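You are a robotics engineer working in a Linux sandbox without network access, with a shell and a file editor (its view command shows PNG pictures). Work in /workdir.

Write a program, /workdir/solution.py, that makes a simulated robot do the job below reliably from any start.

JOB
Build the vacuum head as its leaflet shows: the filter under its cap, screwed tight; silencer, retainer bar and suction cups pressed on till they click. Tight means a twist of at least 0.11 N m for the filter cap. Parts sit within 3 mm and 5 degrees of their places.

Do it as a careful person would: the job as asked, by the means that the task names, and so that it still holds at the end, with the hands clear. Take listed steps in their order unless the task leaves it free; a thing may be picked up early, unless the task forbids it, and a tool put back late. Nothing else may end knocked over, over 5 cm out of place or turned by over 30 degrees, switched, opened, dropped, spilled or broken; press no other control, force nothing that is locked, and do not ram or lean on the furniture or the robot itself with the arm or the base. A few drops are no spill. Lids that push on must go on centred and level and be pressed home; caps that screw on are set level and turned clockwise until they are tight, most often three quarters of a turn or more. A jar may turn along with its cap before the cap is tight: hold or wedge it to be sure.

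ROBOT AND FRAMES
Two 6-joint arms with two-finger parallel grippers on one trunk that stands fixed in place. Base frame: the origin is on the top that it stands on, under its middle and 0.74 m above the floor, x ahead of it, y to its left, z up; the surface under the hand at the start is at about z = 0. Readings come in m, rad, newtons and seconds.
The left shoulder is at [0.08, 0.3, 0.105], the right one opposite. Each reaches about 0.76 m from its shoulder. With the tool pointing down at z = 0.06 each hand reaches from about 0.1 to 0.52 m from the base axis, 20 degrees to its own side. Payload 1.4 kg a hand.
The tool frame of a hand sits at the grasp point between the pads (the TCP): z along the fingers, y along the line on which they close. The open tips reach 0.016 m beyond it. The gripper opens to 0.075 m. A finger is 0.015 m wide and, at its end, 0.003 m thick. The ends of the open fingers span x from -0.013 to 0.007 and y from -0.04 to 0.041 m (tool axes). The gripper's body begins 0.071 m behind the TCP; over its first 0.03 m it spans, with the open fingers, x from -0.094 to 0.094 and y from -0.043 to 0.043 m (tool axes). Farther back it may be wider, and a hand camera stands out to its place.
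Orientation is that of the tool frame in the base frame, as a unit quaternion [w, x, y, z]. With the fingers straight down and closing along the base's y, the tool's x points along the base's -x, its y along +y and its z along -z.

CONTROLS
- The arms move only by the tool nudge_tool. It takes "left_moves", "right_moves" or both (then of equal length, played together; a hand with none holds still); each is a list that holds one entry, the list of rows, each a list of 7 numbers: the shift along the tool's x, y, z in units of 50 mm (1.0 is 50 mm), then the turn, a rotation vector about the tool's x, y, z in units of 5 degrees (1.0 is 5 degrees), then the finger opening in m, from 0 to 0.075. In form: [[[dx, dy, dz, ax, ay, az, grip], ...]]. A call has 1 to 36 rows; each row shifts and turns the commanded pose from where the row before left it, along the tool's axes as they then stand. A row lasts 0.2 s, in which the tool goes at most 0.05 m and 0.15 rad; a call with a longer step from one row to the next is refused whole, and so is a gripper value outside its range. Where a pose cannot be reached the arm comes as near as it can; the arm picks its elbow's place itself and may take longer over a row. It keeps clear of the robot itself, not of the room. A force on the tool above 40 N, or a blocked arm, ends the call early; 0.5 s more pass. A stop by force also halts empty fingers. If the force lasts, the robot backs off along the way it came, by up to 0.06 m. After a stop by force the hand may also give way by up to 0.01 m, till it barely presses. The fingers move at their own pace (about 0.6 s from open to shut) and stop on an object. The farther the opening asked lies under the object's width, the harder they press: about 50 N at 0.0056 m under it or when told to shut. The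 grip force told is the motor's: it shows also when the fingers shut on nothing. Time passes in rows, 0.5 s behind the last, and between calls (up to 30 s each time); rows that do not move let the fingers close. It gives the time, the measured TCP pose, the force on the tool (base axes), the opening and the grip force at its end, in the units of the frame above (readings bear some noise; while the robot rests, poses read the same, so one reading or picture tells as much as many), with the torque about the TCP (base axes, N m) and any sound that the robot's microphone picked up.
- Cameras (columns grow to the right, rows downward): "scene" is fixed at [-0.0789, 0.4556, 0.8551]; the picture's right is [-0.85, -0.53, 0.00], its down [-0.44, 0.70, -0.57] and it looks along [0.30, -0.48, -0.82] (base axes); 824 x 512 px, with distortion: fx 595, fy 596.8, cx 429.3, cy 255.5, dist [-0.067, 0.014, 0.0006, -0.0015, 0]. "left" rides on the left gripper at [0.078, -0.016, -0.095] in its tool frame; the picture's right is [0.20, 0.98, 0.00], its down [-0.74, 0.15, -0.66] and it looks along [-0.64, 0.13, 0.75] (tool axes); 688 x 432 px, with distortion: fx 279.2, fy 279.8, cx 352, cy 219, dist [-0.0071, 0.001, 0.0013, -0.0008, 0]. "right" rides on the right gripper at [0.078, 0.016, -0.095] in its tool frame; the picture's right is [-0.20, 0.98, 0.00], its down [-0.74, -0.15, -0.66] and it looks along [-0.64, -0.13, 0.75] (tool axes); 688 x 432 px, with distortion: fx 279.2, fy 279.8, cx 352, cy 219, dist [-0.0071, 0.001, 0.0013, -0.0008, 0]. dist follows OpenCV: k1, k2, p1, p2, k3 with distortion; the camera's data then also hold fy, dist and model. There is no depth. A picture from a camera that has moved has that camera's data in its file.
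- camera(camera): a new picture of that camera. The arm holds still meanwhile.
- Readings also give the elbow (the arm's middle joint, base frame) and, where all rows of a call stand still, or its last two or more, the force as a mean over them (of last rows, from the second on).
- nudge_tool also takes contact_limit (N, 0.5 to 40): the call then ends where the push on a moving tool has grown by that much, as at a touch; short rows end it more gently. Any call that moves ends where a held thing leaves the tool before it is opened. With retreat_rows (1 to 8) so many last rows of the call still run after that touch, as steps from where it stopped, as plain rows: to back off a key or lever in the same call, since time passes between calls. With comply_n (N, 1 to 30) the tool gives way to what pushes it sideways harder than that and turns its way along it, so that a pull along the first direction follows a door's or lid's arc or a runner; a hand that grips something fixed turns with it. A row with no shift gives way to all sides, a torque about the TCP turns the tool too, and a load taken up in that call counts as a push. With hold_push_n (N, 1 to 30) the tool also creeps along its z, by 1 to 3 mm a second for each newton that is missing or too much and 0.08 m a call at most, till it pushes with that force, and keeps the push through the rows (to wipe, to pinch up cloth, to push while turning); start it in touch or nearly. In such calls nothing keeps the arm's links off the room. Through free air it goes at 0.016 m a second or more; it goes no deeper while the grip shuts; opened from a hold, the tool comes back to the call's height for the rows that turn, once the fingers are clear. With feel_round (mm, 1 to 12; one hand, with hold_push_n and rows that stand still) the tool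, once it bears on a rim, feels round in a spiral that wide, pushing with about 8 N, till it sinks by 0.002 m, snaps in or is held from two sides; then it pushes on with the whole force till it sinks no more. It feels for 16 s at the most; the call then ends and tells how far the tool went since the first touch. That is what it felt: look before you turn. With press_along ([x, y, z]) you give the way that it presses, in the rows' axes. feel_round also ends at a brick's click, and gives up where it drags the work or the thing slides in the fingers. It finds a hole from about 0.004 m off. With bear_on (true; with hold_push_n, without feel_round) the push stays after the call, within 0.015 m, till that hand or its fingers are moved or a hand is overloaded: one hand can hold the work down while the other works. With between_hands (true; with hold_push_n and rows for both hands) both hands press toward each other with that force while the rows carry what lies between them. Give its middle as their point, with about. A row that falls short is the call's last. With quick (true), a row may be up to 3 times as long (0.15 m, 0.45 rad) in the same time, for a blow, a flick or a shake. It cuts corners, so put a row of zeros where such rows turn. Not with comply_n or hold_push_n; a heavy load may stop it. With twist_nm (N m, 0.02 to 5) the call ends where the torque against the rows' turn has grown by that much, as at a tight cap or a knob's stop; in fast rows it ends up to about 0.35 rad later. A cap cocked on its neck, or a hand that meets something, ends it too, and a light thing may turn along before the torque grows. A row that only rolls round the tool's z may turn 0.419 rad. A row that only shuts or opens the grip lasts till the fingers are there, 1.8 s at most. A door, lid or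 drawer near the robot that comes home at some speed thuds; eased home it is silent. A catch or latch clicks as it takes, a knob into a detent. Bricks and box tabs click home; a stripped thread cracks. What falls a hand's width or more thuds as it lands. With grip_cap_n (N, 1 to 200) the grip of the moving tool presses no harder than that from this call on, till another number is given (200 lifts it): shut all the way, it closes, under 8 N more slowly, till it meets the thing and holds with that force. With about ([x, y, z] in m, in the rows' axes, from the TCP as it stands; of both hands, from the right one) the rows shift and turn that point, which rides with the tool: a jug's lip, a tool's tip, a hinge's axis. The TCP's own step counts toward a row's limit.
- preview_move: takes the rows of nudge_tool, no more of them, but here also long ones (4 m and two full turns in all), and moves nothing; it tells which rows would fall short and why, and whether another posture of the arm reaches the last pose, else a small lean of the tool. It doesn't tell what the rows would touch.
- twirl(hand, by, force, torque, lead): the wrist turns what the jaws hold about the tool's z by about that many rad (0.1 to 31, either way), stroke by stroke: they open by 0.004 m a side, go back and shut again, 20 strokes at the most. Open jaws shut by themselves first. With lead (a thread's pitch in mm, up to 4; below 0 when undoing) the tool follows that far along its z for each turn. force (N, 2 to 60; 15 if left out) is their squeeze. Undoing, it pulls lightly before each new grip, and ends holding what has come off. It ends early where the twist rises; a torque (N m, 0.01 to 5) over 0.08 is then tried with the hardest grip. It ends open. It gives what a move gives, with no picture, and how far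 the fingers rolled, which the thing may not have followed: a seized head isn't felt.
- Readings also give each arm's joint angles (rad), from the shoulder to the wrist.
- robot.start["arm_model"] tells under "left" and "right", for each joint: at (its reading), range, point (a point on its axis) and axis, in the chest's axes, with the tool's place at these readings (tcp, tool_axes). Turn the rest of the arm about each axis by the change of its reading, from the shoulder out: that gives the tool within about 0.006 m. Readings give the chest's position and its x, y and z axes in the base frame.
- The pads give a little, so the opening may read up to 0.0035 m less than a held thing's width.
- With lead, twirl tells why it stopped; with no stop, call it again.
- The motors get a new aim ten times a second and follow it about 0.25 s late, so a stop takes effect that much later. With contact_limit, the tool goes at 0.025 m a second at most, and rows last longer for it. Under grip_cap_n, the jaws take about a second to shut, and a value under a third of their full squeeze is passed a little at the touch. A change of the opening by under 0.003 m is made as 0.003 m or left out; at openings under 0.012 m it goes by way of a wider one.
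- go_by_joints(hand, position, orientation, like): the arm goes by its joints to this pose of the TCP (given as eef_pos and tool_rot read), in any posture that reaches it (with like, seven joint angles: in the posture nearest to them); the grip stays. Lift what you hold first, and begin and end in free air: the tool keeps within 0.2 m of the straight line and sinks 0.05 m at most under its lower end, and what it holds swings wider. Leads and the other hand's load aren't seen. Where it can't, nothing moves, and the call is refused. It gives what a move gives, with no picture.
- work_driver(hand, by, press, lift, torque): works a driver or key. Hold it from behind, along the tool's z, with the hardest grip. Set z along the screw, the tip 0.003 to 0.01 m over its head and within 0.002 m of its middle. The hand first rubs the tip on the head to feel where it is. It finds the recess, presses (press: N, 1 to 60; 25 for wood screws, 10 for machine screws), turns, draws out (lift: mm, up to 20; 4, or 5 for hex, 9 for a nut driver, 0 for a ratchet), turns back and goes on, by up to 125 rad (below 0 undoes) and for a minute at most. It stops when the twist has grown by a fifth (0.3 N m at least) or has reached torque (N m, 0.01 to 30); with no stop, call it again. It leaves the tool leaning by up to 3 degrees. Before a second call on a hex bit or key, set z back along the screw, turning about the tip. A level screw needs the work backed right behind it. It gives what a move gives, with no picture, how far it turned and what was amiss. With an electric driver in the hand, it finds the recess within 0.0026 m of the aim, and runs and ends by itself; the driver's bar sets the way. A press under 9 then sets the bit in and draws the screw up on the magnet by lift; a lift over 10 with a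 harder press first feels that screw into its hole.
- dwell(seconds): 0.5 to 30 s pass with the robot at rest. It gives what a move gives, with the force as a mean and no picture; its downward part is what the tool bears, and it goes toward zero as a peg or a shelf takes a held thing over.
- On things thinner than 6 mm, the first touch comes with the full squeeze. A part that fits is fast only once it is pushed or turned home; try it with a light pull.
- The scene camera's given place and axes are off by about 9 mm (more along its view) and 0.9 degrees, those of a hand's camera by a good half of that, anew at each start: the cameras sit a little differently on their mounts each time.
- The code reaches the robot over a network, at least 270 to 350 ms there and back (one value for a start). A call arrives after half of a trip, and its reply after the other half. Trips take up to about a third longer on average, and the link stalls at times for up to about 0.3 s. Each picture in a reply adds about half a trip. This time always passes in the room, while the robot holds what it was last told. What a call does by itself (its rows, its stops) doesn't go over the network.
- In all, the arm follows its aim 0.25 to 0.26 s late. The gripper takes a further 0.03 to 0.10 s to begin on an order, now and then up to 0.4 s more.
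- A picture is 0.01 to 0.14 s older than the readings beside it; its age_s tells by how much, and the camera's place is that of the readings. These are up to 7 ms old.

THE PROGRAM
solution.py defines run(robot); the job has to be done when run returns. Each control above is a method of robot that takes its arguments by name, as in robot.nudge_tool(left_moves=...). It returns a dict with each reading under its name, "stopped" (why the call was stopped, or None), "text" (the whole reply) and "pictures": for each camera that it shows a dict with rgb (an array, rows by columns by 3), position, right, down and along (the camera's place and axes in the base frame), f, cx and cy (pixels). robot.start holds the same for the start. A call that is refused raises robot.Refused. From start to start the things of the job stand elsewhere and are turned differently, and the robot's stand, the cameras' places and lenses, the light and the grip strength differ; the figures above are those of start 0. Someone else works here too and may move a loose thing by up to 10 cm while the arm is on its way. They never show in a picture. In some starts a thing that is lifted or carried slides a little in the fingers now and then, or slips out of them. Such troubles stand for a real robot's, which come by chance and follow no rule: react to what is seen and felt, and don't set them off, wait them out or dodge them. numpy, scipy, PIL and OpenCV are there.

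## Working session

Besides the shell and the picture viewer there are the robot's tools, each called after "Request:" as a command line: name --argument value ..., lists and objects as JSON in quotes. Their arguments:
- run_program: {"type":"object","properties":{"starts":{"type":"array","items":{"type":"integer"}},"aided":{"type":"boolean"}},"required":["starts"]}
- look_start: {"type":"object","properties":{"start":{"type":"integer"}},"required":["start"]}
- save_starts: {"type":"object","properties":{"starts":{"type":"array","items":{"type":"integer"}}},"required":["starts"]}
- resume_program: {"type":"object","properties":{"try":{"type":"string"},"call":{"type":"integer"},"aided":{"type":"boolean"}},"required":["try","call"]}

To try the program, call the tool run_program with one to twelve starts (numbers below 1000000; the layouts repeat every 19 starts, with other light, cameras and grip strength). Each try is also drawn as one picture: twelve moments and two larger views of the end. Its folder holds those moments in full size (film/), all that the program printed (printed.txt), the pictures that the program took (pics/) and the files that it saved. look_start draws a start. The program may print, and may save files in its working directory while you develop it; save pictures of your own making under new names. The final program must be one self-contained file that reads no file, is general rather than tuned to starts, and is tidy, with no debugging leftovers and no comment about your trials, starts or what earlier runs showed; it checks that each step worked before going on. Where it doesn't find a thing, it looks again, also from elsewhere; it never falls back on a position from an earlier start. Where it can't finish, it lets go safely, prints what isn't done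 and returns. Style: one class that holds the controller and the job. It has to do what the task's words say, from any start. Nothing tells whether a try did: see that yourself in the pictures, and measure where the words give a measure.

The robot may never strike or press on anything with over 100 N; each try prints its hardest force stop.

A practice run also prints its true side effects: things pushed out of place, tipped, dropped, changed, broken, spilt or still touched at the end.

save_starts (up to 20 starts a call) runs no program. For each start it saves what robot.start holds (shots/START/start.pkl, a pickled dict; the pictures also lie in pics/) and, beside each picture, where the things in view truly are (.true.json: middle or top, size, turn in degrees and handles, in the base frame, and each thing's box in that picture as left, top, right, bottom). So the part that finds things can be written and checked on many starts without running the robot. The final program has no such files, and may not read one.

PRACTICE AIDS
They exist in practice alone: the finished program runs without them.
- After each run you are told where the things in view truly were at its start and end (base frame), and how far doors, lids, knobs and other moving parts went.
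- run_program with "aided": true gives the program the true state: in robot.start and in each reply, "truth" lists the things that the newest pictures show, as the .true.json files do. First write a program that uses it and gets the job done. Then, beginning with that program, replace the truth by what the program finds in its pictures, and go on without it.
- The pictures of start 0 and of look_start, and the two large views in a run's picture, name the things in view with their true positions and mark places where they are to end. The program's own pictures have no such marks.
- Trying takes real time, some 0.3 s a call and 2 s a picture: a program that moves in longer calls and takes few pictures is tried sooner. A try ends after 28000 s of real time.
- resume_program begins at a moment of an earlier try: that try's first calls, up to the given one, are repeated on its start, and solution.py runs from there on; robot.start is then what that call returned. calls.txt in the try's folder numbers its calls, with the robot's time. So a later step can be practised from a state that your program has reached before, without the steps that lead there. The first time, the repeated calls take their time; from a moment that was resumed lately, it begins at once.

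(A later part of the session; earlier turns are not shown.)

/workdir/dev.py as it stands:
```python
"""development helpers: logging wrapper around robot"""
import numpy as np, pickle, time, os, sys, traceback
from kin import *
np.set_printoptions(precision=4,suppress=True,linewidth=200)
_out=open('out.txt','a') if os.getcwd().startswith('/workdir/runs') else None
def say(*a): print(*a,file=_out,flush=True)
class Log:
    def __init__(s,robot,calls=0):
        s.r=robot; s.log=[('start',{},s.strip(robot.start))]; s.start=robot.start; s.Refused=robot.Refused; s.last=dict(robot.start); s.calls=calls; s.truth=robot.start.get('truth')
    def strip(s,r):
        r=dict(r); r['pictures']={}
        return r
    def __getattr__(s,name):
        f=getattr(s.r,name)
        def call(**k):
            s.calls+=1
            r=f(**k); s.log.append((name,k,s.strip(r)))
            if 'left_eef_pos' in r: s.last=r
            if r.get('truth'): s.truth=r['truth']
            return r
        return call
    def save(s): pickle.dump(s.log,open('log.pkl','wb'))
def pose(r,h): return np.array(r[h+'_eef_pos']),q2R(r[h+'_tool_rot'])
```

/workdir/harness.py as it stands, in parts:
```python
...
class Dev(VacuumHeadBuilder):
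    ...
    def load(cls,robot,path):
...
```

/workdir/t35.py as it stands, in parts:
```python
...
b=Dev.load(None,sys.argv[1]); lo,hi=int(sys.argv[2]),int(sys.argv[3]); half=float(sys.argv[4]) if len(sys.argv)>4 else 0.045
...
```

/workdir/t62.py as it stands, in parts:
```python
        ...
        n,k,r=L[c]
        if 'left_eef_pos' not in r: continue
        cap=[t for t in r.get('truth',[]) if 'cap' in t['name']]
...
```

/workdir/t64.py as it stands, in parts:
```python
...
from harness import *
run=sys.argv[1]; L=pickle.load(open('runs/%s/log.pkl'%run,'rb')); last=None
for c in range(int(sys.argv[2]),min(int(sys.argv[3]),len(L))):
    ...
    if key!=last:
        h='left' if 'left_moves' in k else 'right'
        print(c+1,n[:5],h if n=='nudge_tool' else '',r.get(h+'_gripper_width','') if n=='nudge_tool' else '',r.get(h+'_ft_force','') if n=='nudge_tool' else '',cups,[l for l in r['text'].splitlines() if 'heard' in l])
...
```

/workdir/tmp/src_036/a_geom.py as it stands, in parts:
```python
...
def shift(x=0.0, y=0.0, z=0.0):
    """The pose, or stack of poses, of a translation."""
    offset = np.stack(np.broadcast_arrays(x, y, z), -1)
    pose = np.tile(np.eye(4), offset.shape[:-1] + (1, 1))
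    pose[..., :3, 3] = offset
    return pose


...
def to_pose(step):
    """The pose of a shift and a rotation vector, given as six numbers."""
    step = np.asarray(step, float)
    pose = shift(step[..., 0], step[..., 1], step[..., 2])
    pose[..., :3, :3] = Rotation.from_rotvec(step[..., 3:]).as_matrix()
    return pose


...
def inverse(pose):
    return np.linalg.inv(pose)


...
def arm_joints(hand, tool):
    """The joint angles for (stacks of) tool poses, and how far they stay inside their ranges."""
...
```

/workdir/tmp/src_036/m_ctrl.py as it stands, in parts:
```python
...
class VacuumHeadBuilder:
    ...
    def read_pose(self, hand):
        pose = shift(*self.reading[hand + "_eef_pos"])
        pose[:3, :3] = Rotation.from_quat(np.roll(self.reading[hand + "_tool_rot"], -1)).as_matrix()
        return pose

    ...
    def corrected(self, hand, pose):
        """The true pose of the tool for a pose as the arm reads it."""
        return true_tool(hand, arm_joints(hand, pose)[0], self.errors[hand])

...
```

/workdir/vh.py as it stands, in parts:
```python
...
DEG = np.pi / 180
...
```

```bash
cd /workdir; python3 t31.py 036_start246 762 782 | cut -c1-200; awk '/#755 t1469/,/push/' runs/036_start246/out.txt | cut -c1-160 | head -20; cat t35.py; cat src/p_plan.py
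```

```text
763 left 2 to [335.  25. 175.] at [335.  25. 175.] q [-0.65 -0.21  2.11  0.37  0.08 -1.18] w 0.0319 other [358.  -8. 131.] []
764 left 5 to [346.  15. 161.] at [345.  15. 161.] q [-0.65 -0.15  2.12  0.31  0.08 -1.18] w 0.0319 other [358.  -8. 131.] []
765 left 2 to [345.  15. 161.] at [346.  15. 162.] q [-0.65 -0.15  2.12  0.29  0.08 -1.18] w 0.0194 other [358.  -9. 130.] []
766 right 2 to [358.  -9. 130.] at [359.  -8. 130.] q [ 0.37  0.39  1.85  0.74 -1.07  1.91] w 0.0229 other [345.  15. 162.] []
767 right 4 to [367. -42. 150.] at [368. -42. 150.] q [ 0.27  0.41  1.73  1.03 -1.07  1.69] w 0.0229 other [345.  15. 162.] []
769 right 20 to [ 215. -419.  169.] at [ 214. -419.  167.] q [-0.62 -0.23  1.84  1.4  -0.02 -0.21] w 0.0229 other [345.  15. 162.] []
771 left 30 to [127.  33. 150.] at [126.  33. 153.] q [-1.15 -0.13  1.85  1.23  0.53  1.26] w 0.0195 other [ 214. -419.  167.] []
772 right 2 to [ 214. -419.  167.] at [ 214. -419.  167.] q [-0.63 -0.23  1.84  1.4  -0.02 -0.21] w 0.075 other [126.  33. 151.] []
774 right 18 to [189. -62.  94.] at [187. -62.  94.] q [ 0.48  0.05  2.32  0.65 -1.12  0.21] w 0.075 other [126.  34. 151.] []
777 left 8 to [124.  31. 144.] at [126.  31. 144.] q [-1.16 -0.11  1.87  1.2   0.53  1.26] w 0.0195 other [187. -62.  94.] []
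780 left 8 to [124.  31. 144.] at [125.  31. 144.] q [-1.15 -0.12  1.87  1.2   0.54  1.26] w 0.0195 other [187. -62.  94.] []
  #755 t1469 cpu175 hand_over suction cup suction cup
    held 2 [False, False] d [2.3 1.  1.9] ang 0.2 q0.16/112 at [-178.7   24.7  136.1] true [-177.3   24.8  137. ] tilt 44
    take left True w 19.4 of 20.8 N 14.7 err [-0.5 -1.  -0.3] tilt 47 h 150 q0.74/50
  #767 t1494 cpu177 insert suction cup suction cup T[130  42 125]
    #772 t1510 cpu178 watch right suction cup L3
    held 2 [True, True] d [ 3.3  0.1 -0.9] ang 0.7 q0.95/91 at [ 40.2 -33.6 126.1] true [ 40.3 -33.2 126. ] tilt 1
    lined 3 [True, True] q0.96/91 miss [ 0.2 -0.4 -0.7] at [ 41.9 -30.6 118.3] true [ 41.6 -30.3 118. ] tilt 0
    #785 t1527 cpu180 lower left 0.0064
      #786 lag [ 1.   1.1 -1.1] z 134.1 F [ 0.3 -0.7  0.6] Tz 0.04 w 0.0195
      #787 lag [ 0.9  1.5 -0.8] z 131.5 F [0.3 0.  3. ] Tz 0.0 w 0.0195
      #788 lag [0.6 1.7 1. ] z 130.3 F [0.7 0.4 6.6] Tz 0.02 w 0.0195
      -> -0.0002
    #788 t1533 cpu180 push suction cup
"""t35.py RUN/pkl calls...: crops round the TCP of the holder (first view's hand), zoomed"""
from harness import *
b=Dev.load(None,sys.argv[1]); lo,hi=int(sys.argv[2]),int(sys.argv[3]); half=float(sys.argv[4]) if len(sys.argv)>4 else 0.045
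vs=[fill(v) for v in b.shots if lo<=v.call<=hi]; ims=[]
for v in vs:
    if v.hand==vs[0].hand: p=(v.tool@shift(z=0.012))[:3,3]
    im=crop(v,p,half,330); cv2.putText(im,'%d %s %s'%(v.call,v.hand,getattr(v,'anchored','')),(5,15),0,0.5,(255,0,0)); ims.append(im)
sheet(ims,4,'tmp/m.png',1.4)

    # ------------------------------------------------------------ choosing grasps

    def grasp_scores(self, hand, part, pose, rise, room, grasps=None, give=0.0):
        """Rates the tool at each (turn, grasp) of a part with this pose, which is also raised by rise.

        Gives the tool poses and their scores, which are minus infinity where the hand does not reach or does not
        fit with its fingers open by room. A grasp that is given needs less margin than one that is yet to choose.
        """
        least_slack, least_gap = (0.0, -self.leeway) if grasps else (0.015, 0.001)
        grasps = grasps or part.kind.grasps
        tools = pose @ part.kind.turns[:, None] @ grasps.poses
        stations = np.array([tools, tools @ shift(z=-STAND_OFF), shift(z=rise) @ tools])
        slack, gaps = np.full(tools.shape[:2], -1.0), np.full(tools.shape[:2], 0.006)
        likely = (np.abs(tools[..., 2, 1]) < 0.2) & (tools[..., 2, 2] < -0.2)
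        likely[likely] = arm_joints(hand, stations[:, likely])[1].min(0) > -0.12
        if likely.any():
            slack[likely] = self.slack(hand, stations[:, likely]).min(0)
        bench, usable = self.obstacles([part], give), slack > least_slack
        for width, station in product(np.unique(grasps.widths), stations[:2]):
            chosen = usable & (grasps.widths == width)
            if chosen.any():
                gaps[chosen] = np.minimum(gaps[chosen], self.clearance(hand, station[chosen], width + room, bench))
                usable &= gaps > least_gap
        posture = -1.5 * tools[..., 2, 2] - 3 * np.abs(tools[..., 2, 1]) + 2 * np.minimum(tools[..., 2, 0] + 0.5, 0)
        margins = gaps / 0.006 + np.minimum(gaps / 0.003, 1) + np.minimum(slack / 0.15, 1)
        return tools, np.where(usable, margins + posture + grasps.overlaps / 0.01, -np.inf)

    def seating_scores(self, hand, part, step, grasps=None):
        return self.grasp_scores(hand, part, self.body @ step.seat, step.entry + 3 * HOVER, RELEASE_ROOM, grasps)

    def present_grasp(self, part):
        return Record(poses=inverse(part.pose)[None], overlaps=np.zeros(1),
                      widths=np.array([max(self.opening(part.hand), part.width)]))

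    def pairings(self, kind, giver, grasps, giving, taking):
        """Tries random pairs of grasps for a handover, given the scores of the giver's and the taker's grasps.

        Gives the indices of the giver's and the taker's grasp, the taker's pose on the part and the pair's score.
        """
        if not (np.isfinite(giving).any() and np.isfinite(taking).any()):
            return np.zeros(0, int), np.zeros(0, int), np.zeros((0, 4, 4)), np.zeros(0)
        first, second = (self.random.choice(np.flatnonzero(np.isfinite(scores)), 4000) for scores in (giving, taking))
        poses = kind.turns[self.random.integers(len(kind.turns), size=4000)] @ kind.grasps.poses[second]
        relative = inverse(grasps.poses)[first] @ poses
        widths = np.rint(np.c_[grasps.widths[first], kind.grasps.widths[second]] / MM).astype(int)
        gaps, usable, room = np.tile([0.008, 0.04], (len(poses), 1)), relative[:, 2, 2] < 0.4, round(PICK_ROOM / MM)
        for pair, rooms in product(np.unique(widths, axis=0), ((0, room), (room, 0), (0, 0))):
            chosen = np.flatnonzero(usable & (widths == pair).all(1))
            shapes = hand_shape(giver, pair[0] + rooms[0]), hand_shape(OTHER[giver], pair[1] + rooms[1])
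            for chunk in np.array_split(chosen, len(chosen) // 200 + 1):
                gaps[chunk] = np.minimum(gaps[chunk], hand_gaps(*shapes, relative[chunk]))
            usable &= (gaps > [0.003, 0.015]).all(1)
        scores = np.where(usable, taking[second] + gaps @ [250, 25], -np.inf)
        order = np.argsort(-scores)[:usable.sum()]
        return first[order], second[order], poses[order], scores[order]

    def grasp_worths(self, part, step, favoured=None):
        """Yields, for no, one and two handovers, how well each grasp of each hand leads to the seat.

        The search for handovers dwells on the grasps whose favoured scores are finite.
        """
        grasps = part.kind.grasps
        worth = {hand: self.seating_scores(hand, part, step)[1].max(0) for hand in SIDE}
        yield worth
        for _ in range(2):
            passed = {hand: worth[hand].copy() for hand in SIDE}
            for hand in SIDE:
                for giving in (grasps.widths, favoured[hand] if favoured else grasps.widths):
                    first, _, _, scores = self.pairings(part.kind, hand, grasps, giving, worth[OTHER[hand]])
                    np.maximum.at(passed[hand], first, scores - 5)
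            worth = passed
            yield worth

    def choose_pick(self, parts, step=None):
        """The best (part, hand, tool pose on the part, width) to begin the step with, or just to lift; or None."""
        for room, give in ((PICK_ROOM, 0.0), (PICK_ROOM, 0.005), (RELEASE_ROOM, 0.009), (RELEASE_ROOM, 0.02)):
            picks = [(part, hand, self.grasp_scores(hand, part, part.pose, 0.03, room, give=give)[1])
                     for part, hand in product(parts, SIDE)]
            feasible = {hand: np.max([pick[2] for pick in picks if pick[1] == hand], (0, 1)) for hand in SIDE}
            if np.isfinite(list(feasible.values())).any():
                break
        else:
            return None
        for _, _, scores in picks:
            scores += self.setbacks * (self.random.uniform(0, 0.3, scores.shape) + self.random.uniform(0, 0.5))
        for worth in chain(self.grasp_worths(parts[0], step, feasible) if step else [], [dict.fromkeys(SIDE, 0.0)]):
            part, hand, scores = max(picks, key=lambda pick: (pick[2] + worth[pick[1]]).max())
            if np.isfinite((scores + worth[hand]).max()):
                k, grasp = np.unravel_index((scores + worth[hand]).argmax(), scores.shape)
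                grasps = part.kind.grasps
                return part, hand, part.kind.turns[k] @ grasps.poses[grasp], grasps.widths[grasp], room

    def handover_choices(self, part, step):
        """Yields ways to hand a part over: the giver's pose, the taker's pose on the part and the width there."""
        giver, taker, count = part.hand, OTHER[part.hand], 6000
        places = shift(*self.random.uniform([0.18, -0.12, 0.08], [0.36, 0.12, 0.22], (count, 3)).T)
        places[:, :3, :3] = Rotation.random(count, self.random).as_matrix()
        bench = self.obstacles()
        places = places[self.slack(giver, places) > 0.1]
        places = places[self.clearance(giver, places, self.opening(giver), bench, self.load_balls(giver)) > 0.025]
        for worth in self.grasp_worths(part, step):
            _, grasps, poses, _ = self.pairings(part.kind, giver, self.present_grasp(part), np.zeros(1), worth[taker])
            for grasp, pose in zip(grasps[:40], poses):
                width = part.kind.grasps.widths[grasp]
                tools = np.array([places @ part.pose @ pose @ shift(z=-back) for back in (0, STAND_OFF)])
                slack = self.slack(taker, tools).min(0)
                for k in np.argsort(2 * places[:, 2, 3] - np.minimum(slack, 0.25) + (slack < 0.1))[:8]:
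                    links = [link_balls(hand, arm_joints(hand, tool)[0])
                             for hand, tool in ((giver, places[k]), (taker, tools[0, k]))]
                    if (slack[k] > 0.1 and ball_gap(*links) > 0.03
                            and self.clearance(taker, tools[:, k], width + PICK_ROOM, bench).min() > 0.02):
                        yield places[k], pose, width
                        break
```

```bash
cd /workdir; cat > t65.py <<'EOF'
"""t65.py RUN pkl call: commanded rows in the body frame, with the held part"""
from harness import *
run=sys.argv[1]; b=Dev.load(None,run+'/'+sys.argv[2]); L=pickle.load(open('runs/%s/log.pkl'%run,'rb')); c=int(sys.argv[3])
def P(r,h):
    T=shift(*r[h+'_eef_pos']); T[:3,:3]=Rotation.from_quat(np.roll(r[h+'_tool_rot'],-1)).as_matrix(); return T
n,k,r=L[c]; h='left' if 'left_moves' in k else 'right'; rows=np.array(k[h+'_moves'][0])
T=P(next(L[i][2] for i in range(c-1,-1,-1) if 'left_eef_pos' in L[i][2]),h); B=inverse(b.body)
for i,row in enumerate(rows):
    T=T@to_pose(row[:6]*np.repeat([0.05,5*DEG],3)); U=B@b.corrected(h,T)
    if i>len(rows)-16: print(i,(U[:3,3]*1000).round(1),U[:3,2].round(2),U[:3,1].round(2),arm_joints(h,T)[0].round(2))
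U=B@b.corrected(h,P(r,h)); print('end',(U[:3,3]*1000).round(1),U[:3,2].round(2)); print(r['text'][:200]); print(r['time']-L[c-2][2]['time'])
EOF
python3 t65.py 036_start246 end 771; python3 t35.py 036_start246/end 775 783 0.05
```

```text
15 [-57.8 -44.8 173. ] [ 0.07  0.5  -0.86] [-0.99  0.12 -0.02] [-0.86 -0.19  1.82  1.05  0.35  0.58]
16 [-53.1 -47.5 175.2] [ 0.11  0.48 -0.87] [-0.97  0.24  0.01] [-0.87 -0.19  1.8   1.1   0.38  0.69]
17 [-48.2 -49.7 177.7] [ 0.15  0.47 -0.87] [-0.94  0.35  0.03] [-0.88 -0.19  1.79  1.15  0.4   0.81]
18 [-43.1 -51.6 180.4] [ 0.19  0.45 -0.87] [-0.89  0.46  0.05] [-0.89 -0.19  1.77  1.19  0.42  0.93]
19 [-37.7 -53.1 183.2] [ 0.22  0.43 -0.87] [-0.82  0.56  0.07] [-0.91 -0.19  1.76  1.24  0.44  1.05]
20 [-32.1 -54.3 186.3] [ 0.26  0.41 -0.87] [-0.75  0.66  0.09] [-0.92 -0.19  1.75  1.28  0.46  1.17]
21 [-26.  -55.1 189.7] [ 0.29  0.39 -0.87] [-0.67  0.74  0.11] [-0.93 -0.19  1.73  1.33  0.48  1.29]
22 [ -2.1 -43.9 171.5] [ 0.35  0.34 -0.87] [-0.6   0.79  0.07] [-1.02 -0.16  1.78  1.29  0.5   1.27]
23 [ 23.6 -36.3 153.2] [ 0.41  0.29 -0.87] [-0.54  0.84  0.03] [-1.11 -0.13  1.83  1.24  0.51  1.26]
24 [ 36.8 -34.  144.1] [ 0.43  0.26 -0.87] [-0.5   0.87  0.01] [-1.16 -0.12  1.85  1.22  0.52  1.26]
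25 [ 40.  -33.6 144. ] [ 0.43  0.25 -0.87] [-0.49  0.87  0.01] [-1.17 -0.12  1.85  1.22  0.52  1.26]
26 [ 40.  -33.6 144. ] [ 0.43  0.25 -0.87] [-0.49  0.87  0.01] [-1.17 -0.12  1.85  1.22  0.52  1.26]
27 [ 38.4 -33.8 144. ] [ 0.43  0.25 -0.87] [-0.49  0.87  0.01] [-1.16 -0.12  1.85  1.22  0.52  1.26]
28 [ 36.8 -34.  144.1] [ 0.43  0.26 -0.87] [-0.5   0.87  0.01] [-1.16 -0.12  1.85  1.22  0.52  1.26]
29 [ 36.8 -34.  144.1] [ 0.43  0.26 -0.87] [-0.5   0.87  0.01] [-1.16 -0.12  1.85  1.22  0.52  1.26]
end [ 37.6 -34.1 146.2] [ 0.43  0.26 -0.86]
time: 1508.3
left_eef_pos: [0.1262, 0.0332, 0.1526]
left_tool_rot: [0.107, 0.907, 0.318, -0.254]
left_ft_force: [-0.3, 1.7, 6.3]
left_ft_torque: [0.04, -0.08, 0.02]
left_gripper_width: 0.0195
left_gri
8.899999999999864
```

View /workdir/tmp/m.png

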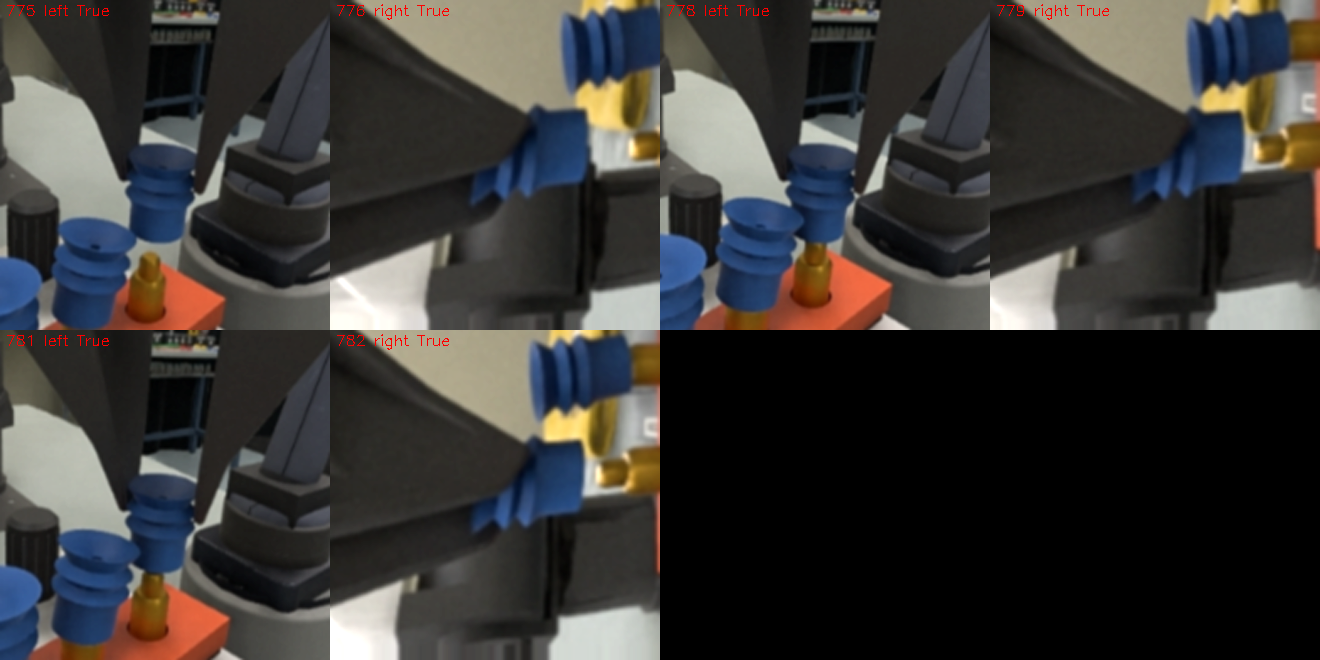

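```bash
cd /workdir; grep -n 'def fit_part' -A22 vh.py; grep -n 'def fit_outline' -A50 vh.py; grep -n 'def righted' -A8 vh.py; grep -n 'def row_size' -A6 vh.py; sed -n 100,118p src/e_parts.py
```

```text
637:def fit_part(views, kind, pose, axes, spread, wobble, reaches=(8, 6, 4, 3, 2, 2)):
638-    """Fits a part's pose; spread is its uncertainty at its middle, along and round the axes of another pose."""
639-    frame = shift(*middle_of(kind, pose) - axes[:3, 3]) @ axes
640-    inner = inverse(frame) @ pose
641-    fit = fit_outline(views, moved_outline(kind.outline, inner), frame, spread, reaches, wobble=wobble)
642-    fit.pose = fit.pose @ inner
643-    return fit
644-
645-
646-def middle_of(kind, pose):
647-    return pose[..., :3, 3] + kind.length / 2 * pose[..., :3, 2]
648-
649-
650-def ring_balls(radius, z, x=0.0, y=0.0):
651-    points = circle_edge(x, y, z, radius, int(radius / 0.001) + 3)[0]
652-    return np.c_[points, np.zeros(len(points))]
653-
654-
655-def side_grasps(candidates, balls):
656-    """Yields (tool pose, width, overlap) for the (tool pose, width, contact line) in which the pads hold enough."""
657-    for pose, width, (start, end) in candidates:
658-        solids = hand_shape("left", round(width / MM)).solids
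659-        line = apply(inverse(pose), np.linspace(start, end, 60)) + [0, width / 2 + MM, 0]
396:def fit_outline(views, outline, guess, spread, reaches, start=None, wobble=1e-5):
397-    """Fits a thing's pose to its edges in the views.
398-
399-    spread is the guess's uncertainty in the thing's axes and wobble that of each camera's place. The result has
400-    the pose, the information that the pictures gave on it, the share of the outline that was found (quality)
401-    and the number of its points in view (count).
402-    """
403-    pose = guess if start is None else start
404-    prior = np.diag(np.r_[spread, 0.25, np.repeat(np.broadcast_to(wobble, len(views)), 3)] ** -2.0)
405-    drift = np.zeros(len(prior))
406-    result = changed(NO_FIT, pose=pose)
407-    for reach in reaches:
408-        found = []
409-        for k, view in enumerate(views):
410-            own = slice(7 + 3 * k, 10 + 3 * k)
411-            points, pixels, across, slopes, looks = visible_outline(view, outline, pose @ shift(*drift[own]))
412-            if len(points):
413-                rows = np.c_[slopes, np.cross(points, slopes), np.ones(len(points)),
414-                             np.zeros((len(points), 3 * len(views)))]
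415-                rows[:, own] = slopes
416-                found.append((rows, *find_edges(view, pixels, across, looks, reach)))
417-        if not found:
418-            break
419-        rows, offsets, clear = (np.concatenate(column) for column in zip(*found))
420-        drift[:6], step = to_step(inverse(guess) @ pose), np.zeros(len(prior))
421-        for scale in np.geomspace(reach, max(0.4, reach / 6), 6):
422-            weights = clear / (1 + ((offsets - rows @ step) / scale) ** 2) ** 2 / max(0.7, reach / 3) ** 2
423-            normal = rows.T @ (weights[:, None] * rows) + prior
424-            step = np.linalg.solve(normal, rows.T @ (weights * offsets) - prior @ drift)
425-        pose = pose @ to_pose(step[:6])
426-        drift[7:] += step[7:]
427-        near = np.abs(offsets - rows @ step) < 0.7 + 0.0002 * np.linalg.norm(rows[:, :3], axis=1)
428-        result = Record(pose=pose, count=len(rows), quality=float(np.mean(near & (clear > 0))),
429-                        information=np.linalg.inv(np.linalg.inv(normal)[:6, :6]) - prior[:6, :6])
430-    return result
431-
432-
433-def slide_onto_edges(view, outline, pose, reach):
434-    """Shifts a pose across the view, by up to reach pixels, to where its outline meets most edges."""
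435-    points, pixels, across, _, looks = visible_outline(view, outline, pose)
436-    if len(points) < 10:
437-        return pose
438-    moves = corners(np.arange(-reach, reach + 1, 1.5), np.arange(-reach, reach + 1, 1.5), [0])[:, :2]
439-    spots = pixels + moves[:, None]
440-    scores = contrast(sample(view.rgb, spots - 2.5 * across), sample(view.rgb, spots + 2.5 * across), looks).sum(1)
441-    depth = apply(inverse(view.pose) @ pose, points)[:, 2].mean()
442-    return shift(*view.pose[:3, :2] @ (moves[scores.argmax()] / view.focal * depth)) @ pose
443-
444-
445-# ---------------------------------------------------------------- hand
446-
96:def righted(pose, axis):
97-    """The pose, turned about its origin by as little as brings its z onto the axis."""
98-    swing = unit(np.cross(pose[:3, 2], axis)) * angle_between(pose[:3, 2], axis)
99-    return to_pose([*pose[:3, 3], *swing]) @ shift(*-pose[:3, 3]) @ pose
100-
101-
102-def between(start, end, count):
103-    """So many evenly spaced poses on the straight way from start to end, the end among them."""
104-    shares = np.arange(1, count + 1)[:, None] / count
536:def row_size(start, end, stride):
537-    """The step between two poses, as a share of what one row may cover."""
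538-    step = to_step(inverse(start) @ end)
539-    return max(np.linalg.norm(step[:3]) / stride, np.linalg.norm(step[3:]) / min(0.135, 6 * stride))
540-
541-
542-BASES = [hull(np.vstack(points) + [0.06, 0.3 * side, 0]) for side in (1, -1)
BAR = bar_kind()


def step(kind, place, height, entry, rest=0.0, caught=0.006, play=0.0007, snaps=False):
    """A part's seat on the body.

    The part meets its mate entry above the seat and rests loosely at rest above the seat. It has been caught by
    its mate when it is within caught of that, which it is if it comes down within about play of its axis.
    """
    return Record(kind=kind, seat=shift(*place, height), entry=entry, rest=rest, caught=caught, play=play, snaps=snaps)


STEPS = [step(FILTER, COLLAR, TOP, 0.012), step(CAP, COLLAR, TOP, 0.034, 0.005, 0.0035, 0.0004),
         step(SILENCER, SILENCER_HOLE, 0.054, 0.011, 0.0015, 0.005, snaps=True),
         *[step(STEM, hole, 0.05, 0.015) for hole in STEM_HOLES],
         step(BAR, (0, STEM_HOLES[0][1]), PAD_TOP, 0.0335, 0.0015, snaps=True),
         *[step(CUP, hole, 0.0954, 0.0076, 0.0045, snaps=True) for hole in STEM_HOLES]]

SLAB = hull(corners([-0.1, 0.1], [-0.07, 0.07], [-0.01, 0.008]))
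```

```bash
cd /workdir && ls && cat build.py && wc -l src/* && cat src/s_job.py
```

```text
__pycache__
ba.py
build.py
dev.py
ed.py
exp.py
harness.py
kin.py
lg.sh
mont.py
pics
runs
shots
solution.py
src
start0
survey.txt
sv.py
t1.py
t10.py
t11.py
t12.py
t13.py
t14.py
t15.py
t16.py
t17.py
t18.py
t19.py
t2.py
t20.py
t21.py
t22.py
t23.py
t24.py
t25.py
t26.py
t27.py
t28.py
t3.py
t30.py
t31.py
t32.py
t33.py
t34.py
t35.py
t36.py
t37.py
t38.py
t39.py
t4.py
t40.py
t41.py
t42.py
t43.py
t44.py
t45.py
t46.py
t47.py
t48.py
t49.py
t5.py
t50.py
t51.py
t52.py
t53.py
t54.py
t55.py
t56.py
t57.py
t58.py
t59.py
t6.py
t60.py
t61.py
t62.py
t63.py
t64.py
t65.py
t7.py
t8.py
t9.py
tmp
tr.py
v.py
vh.py
vis0.py
import glob
open('/workdir/vh.py','w').write(''.join(open(f).read() for f in sorted(glob.glob('/workdir/src/*.py'))).rstrip()+'\n')
   203 src/a_geom.py
   240 src/b_vision.py
   105 src/c_hand.py
    85 src/d_body.py
   135 src/e_parts.py
   203 src/f_find.py
   397 src/m_ctrl.py
    66 src/n_survey.py
    61 src/o_map.py
   114 src/p_plan.py
   105 src/q_align.py
   136 src/r_carry.py
   213 src/s_job.py
  2063 total

    # ------------------------------------------------------------ seating

    def insert(self, part, step, tool):
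        """Lowers a held part onto its mate till it rests there, and pushes it home if it is of a kind that snaps."""
        hand, watcher = part.hand, OTHER[part.hand]
        self.park(watcher)
        above, depth = shift(z=step.entry + 3 * HOVER) @ tool, step.entry + HOVER
        self.go(hand, above, [tool])
        self.set_grip(watcher, FULL_OPENING)
        hands = [hand] + [watcher] * self.watch(watcher, part, [above, tool, tool @ shift(z=-STAND_OFF)])
        part.fast = False
        for attempt in range(12):
            aside = step.play * np.sqrt(attempt) * np.array([np.cos(2.4 * attempt), np.sin(2.4 * attempt)])
            pose = self.line_up(part, shift(*aside, depth) @ self.body @ step.seat, depth, hands)
            start = self.tool(hand)
            caught = self.lower(hand, pose[2, 3] - step.seat[2, 3] - step.rest) < step.caught
            if caught and step.snaps and not part.fast:
                self.push(part)
                caught = part.fast or self.see_held(part, hands)[2, 3] < step.seat[2, 3] + 0.003
            if caught or part.fast:
                return
            self.slide(hand, start, 0.005)
            self.keep_step(hand)
        require(False, "it does not go into its place")

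    def lower(self, hand, depth):
        """Lowers the hand in short stages till its load bears on something; gives what is left of the depth."""
        start, felt, unloaded = self.tool(hand), self.felt_tool(hand)[2, 3], self.force(hand)[2]
        for stage in np.arange(0.003, depth + 0.006, 0.003):
            self.slide(hand, shift(z=-stage) @ start, 0.002, rest=2)
            sunk = felt - self.felt_tool(hand)[2, 3]
            if stage - sunk > 0.003 or self.force(hand)[2] > unloaded + (5 if depth - sunk > 0.003 else 2.5):
                return depth - sunk
        return 0.0

    def push(self, part):
        """Pushes a held part straight down, harder and harder, till it snaps home; then eases off where it is."""
        hand = part.hand
        self.set_grip(hand, 0.0, 1.5 * part.kind.squeeze)
        start, felt = self.command[hand], self.felt_tool(hand)[2, 3]
        joints = arm_joints(hand, start)[0]
        nudged = arm_frames(hand, joints + 1e-5 * np.eye(6))[-1]
        lever = (nudged @ part.pose - start @ part.pose)[:, 2, 3] / 1e-5
        sunk = 0.0
        for target in arm_frames(hand, joints - np.outer(range(6, 50, 4), lever / JOINT_STIFFNESS))[-1]:
            if (part.fast or sunk > 0.0085 or self.force(hand)[2] > 30 or arm_joints(hand, target)[1] < -0.03
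                    or not self.allowed(hand, self.corrected(hand, target[None]))):
                break
            stopped = self.send(hand, np.array([*between(self.command[hand], target, 2), target, target]))
            sunk = felt - self.felt_tool(hand)[2, 3]
            if stopped:
                break
        eased = shift(z=-np.clip(sunk - 0.0015, 0, 0.012)) @ start
        self.send(hand, np.array([*between(self.command[hand], eased, 8), eased, eased]))

    def regrip(self, part):
        """Takes a fresh hold, from above, of a part that rests on its mate."""
        pose, grasps = self.part_pose(part), part.kind.grasps
        choices = [(hand, *self.grasp_scores(hand, part, pose, 0.0, RELEASE_ROOM)) for hand in SIDE]
        choices = [(hand, tools, scores - 3 * tools[..., 2, 2] + self.random.uniform(0, 0.3, scores.shape))
                   for hand, tools, scores in choices]
        hand, tools, scores = max(choices, key=lambda choice: choice[2].max())
        require(np.isfinite(scores.max()), "no hand can take hold of it")
        best = np.unravel_index(scores.argmax(), scores.shape)
        tool, width = tools[best], grasps.widths[best[1]]
        self.park(OTHER[hand])
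        self.set_grip(hand, width + RELEASE_ROOM)
        self.go(hand, tool @ shift(z=-STAND_OFF), [tool])
        error = shift(*(self.tool(hand) - self.anchored_views([hand])[0].tool)[:3, 3])
        require(self.take(hand, part, error @ tool, inverse(pose) @ tool, width), "the fingers did not get hold of it")

    def let_go(self, part, step):
        """Leaves a held part on its seat."""
        self.back_off(part.hand, max(self.opening(part.hand), part.width) + RELEASE_ROOM)
        part.hand, part.mounted, part.step = None, True, step
        part.pose = shift(z=0.0 if part.fast else step.rest) @ step.seat

    def choose_stroke(self, cap, opening):
        """The hand that can turn the cap farthest in one go, and its poses in steps of 5 degrees."""
        collar, strokes = self.body @ shift(*COLLAR, 0.098), []
        for hand, tilt in product(SIDE, range(-30, 31, 10)):
            tools = (collar @ turn("z", np.arange(720, 0, -5) * DEG) @ hand_pose((0, 0, 0), 0.0, tilt * DEG)
                     @ shift(0.001, 0, -0.003))
            free = self.slack(hand, np.array([tools, tools @ shift(z=-STAND_OFF)])).min(0) > 0.02
            free[free] = self.clearance(hand, tools[free], opening, self.obstacles([cap])) > 0.006
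            runs = np.flatnonzero(np.diff(np.r_[0, free, 0])).reshape(-1, 2)
            strokes += [(min(end - first, 36) - abs(tilt) / 5, hand, tools[first:end][:42])
                        for first, end in runs if end - first > 4]
        require(strokes, "no hand can turn it")
        return max(strokes, key=lambda choice: choice[0])[1:]

    def screw_on(self, cap):
        """Turns the cap clockwise, stroke by stroke, till it resists, and tightens it; tells whether it got tight."""
        opening = 2 * CAP.radius + PICK_ROOM
        hand, stroke = self.choose_stroke(cap, opening)
        self.park(OTHER[hand])
        self.set_grip(hand, opening)
        self.go(hand, stroke[0] @ shift(z=-STAND_OFF), stroke[::3])
        stroke = shift(*(self.tool(hand) - self.anchored_views([hand])[0].tool)[:3, 3]) @ stroke
        resisted = tight = False
        for strokes in range(20):
            self.slide(hand, stroke[0], 0.006)
            self.set_grip(hand, 0.0, CAP.squeeze + strokes // 2)
            if not CAP.radius < self.opening(hand) < 2 * CAP.radius + 0.004:
                break
            tight = resisted and self.tighten(hand, stroke)
            if tight:
                break
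            resisted = not resisted and self.follow(hand, stroke, 0.016, twist_nm=0.17)
            reached = np.linalg.norm(stroke - self.tool(hand), axis=(1, 2)).argmin()
            self.set_grip(hand, opening)
            stroke = shift(z=-0.001 * reached / 72) @ stroke
            self.follow(hand, stroke[reached::-1], 0.022)
            self.keep_step(hand)
        self.back_off(hand, opening)
        return tight

    def tighten(self, hand, stroke):
        """Creeps on till the cap bears the full twist, as a stop by torque would jerk it loose again."""
        twists = [0.0]
        for tool in between(stroke[0], stroke[4], 28):
            self.slide(hand, tool, rest=2)
            twists.append(self.reading[hand + "_ft_torque"][2])
            if np.mean(twists[-2:]) > CAP_TWIST:
                return True
        return False

    def seat_offset(self, part, step, views):
        """How far above its seat the views show a part that stands straight there; None if they don't."""
        seat, seen = self.body @ step.seat, [self.part_view(view, part) for view in views]
        spread = [0.0007, 0.0007, 0.003, 0.02, 0.02, 0.01]
        fit = max((fit_part(seen, part.kind, shift(z=rise) @ seat, seat, spread, wobbles(views), (5, 4, 3, 2, 2))
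                   for rise in np.arange(0, step.entry, 0.005)), key=lambda fit: fit.quality)
        if fit.quality < 0.45 or angle_between(fit.pose[:3, 2], UP) > 6 * DEG:
            return None
        return fit.pose[2, 3] - seat[2, 3]

    def check_seat(self, part, step):
        """Gives how far above its seat a part stands; gives it up for lost if two good looks don't show it there."""
        misses = 0
        for look in range(3):
            near = [hand for hand in SIDE if np.linalg.norm((self.tool(hand) - self.part_pose(part))[:3, 3]) < 0.25]
            views = self.anchored_views([hand for hand in SIDE if (hand in near and look == 0)
                                         or self.watch(hand, part, [self.tool(OTHER[hand])]) or hand in near])
            offset = self.seat_offset(part, step, views)
            expected = part.pose[2, 3] - step.seat[2, 3]
            if offset is not None and offset < (expected + 0.0025 if look == 0 else step.rest + 0.005):
                part.pose = shift(z=max(offset, 0.0)) @ step.seat
                return offset
            misses += any(view.anchored for view in views)
            if misses == 2:
                self.forget(part)
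                break
        self.outdated = True
        require(False, "it does not show in its place")

    # ------------------------------------------------------------ the job

    def mount_part(self, step):
        """Does what is still to do of a step."""
        if self.outdated:
            self.survey()
        part = next((part for part in self.parts if part.step is step), None)
        if not part:
            part, tool = self.fetch(step)
            self.insert(part, step, tool)
            self.let_go(part, step)
        offset = self.check_seat(part, step)
        if step.snaps and (offset > 0.003 or not part.fast):
            part.fast = False
            self.regrip(part)
            self.push(part)
            self.let_go(part, step)
            part.fast |= self.check_seat(part, step) < step.rest / 2
            require(part.fast, "it has not clicked home")
        if step.kind is CAP:
            require(self.screw_on(part), "it is not tight")
            require(self.check_seat(part, step) < 0.003, "it has not screwed down")
        part.pose = step.seat

    def carry_out(self, step):
        """Tries a step again and again; tells whether it got done."""
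        fumbles = 0
        for self.setbacks in range(ATTEMPTS):
            if self.setbacks % 5 == 0:
                self.barred = {hand: [] for hand in SIDE}
            try:
                if fumbles >= 3:
                    self.set_down(self.in_hand)
                self.mount_part(step)
                return True
            except (RuntimeError, ValueError, self.robot.Refused) as setback:
                print(f"{step.kind.name}: {setback}")
                fumbles = fumbles + 1 if self.in_hand else 0
        return False

    def build(self):
        """Builds the vacuum head, makes sure that all cups are still on, clears the hands and tells what is undone."""
        for hand in SIDE:
            self.slide(hand, hand_pose((0.34, 0.3 * SIDE[hand], 0.15), 0.0, 5 * DEG), 0.03)
        undone = list(dropwhile(self.carry_out, STEPS)) or [
            step for step in STEPS if step.kind is CUP and not self.carry_out(step)]
        with suppress(RuntimeError, self.robot.Refused):
            if self.in_hand:
                self.set_down(self.in_hand)
        for hand in SIDE:
            self.park(hand)
        print("Not done: " + ", ".join(step.kind.name for step in undone) if undone else "The vacuum head is built.")


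def run(robot):
    VacuumHeadBuilder(robot).build()
```

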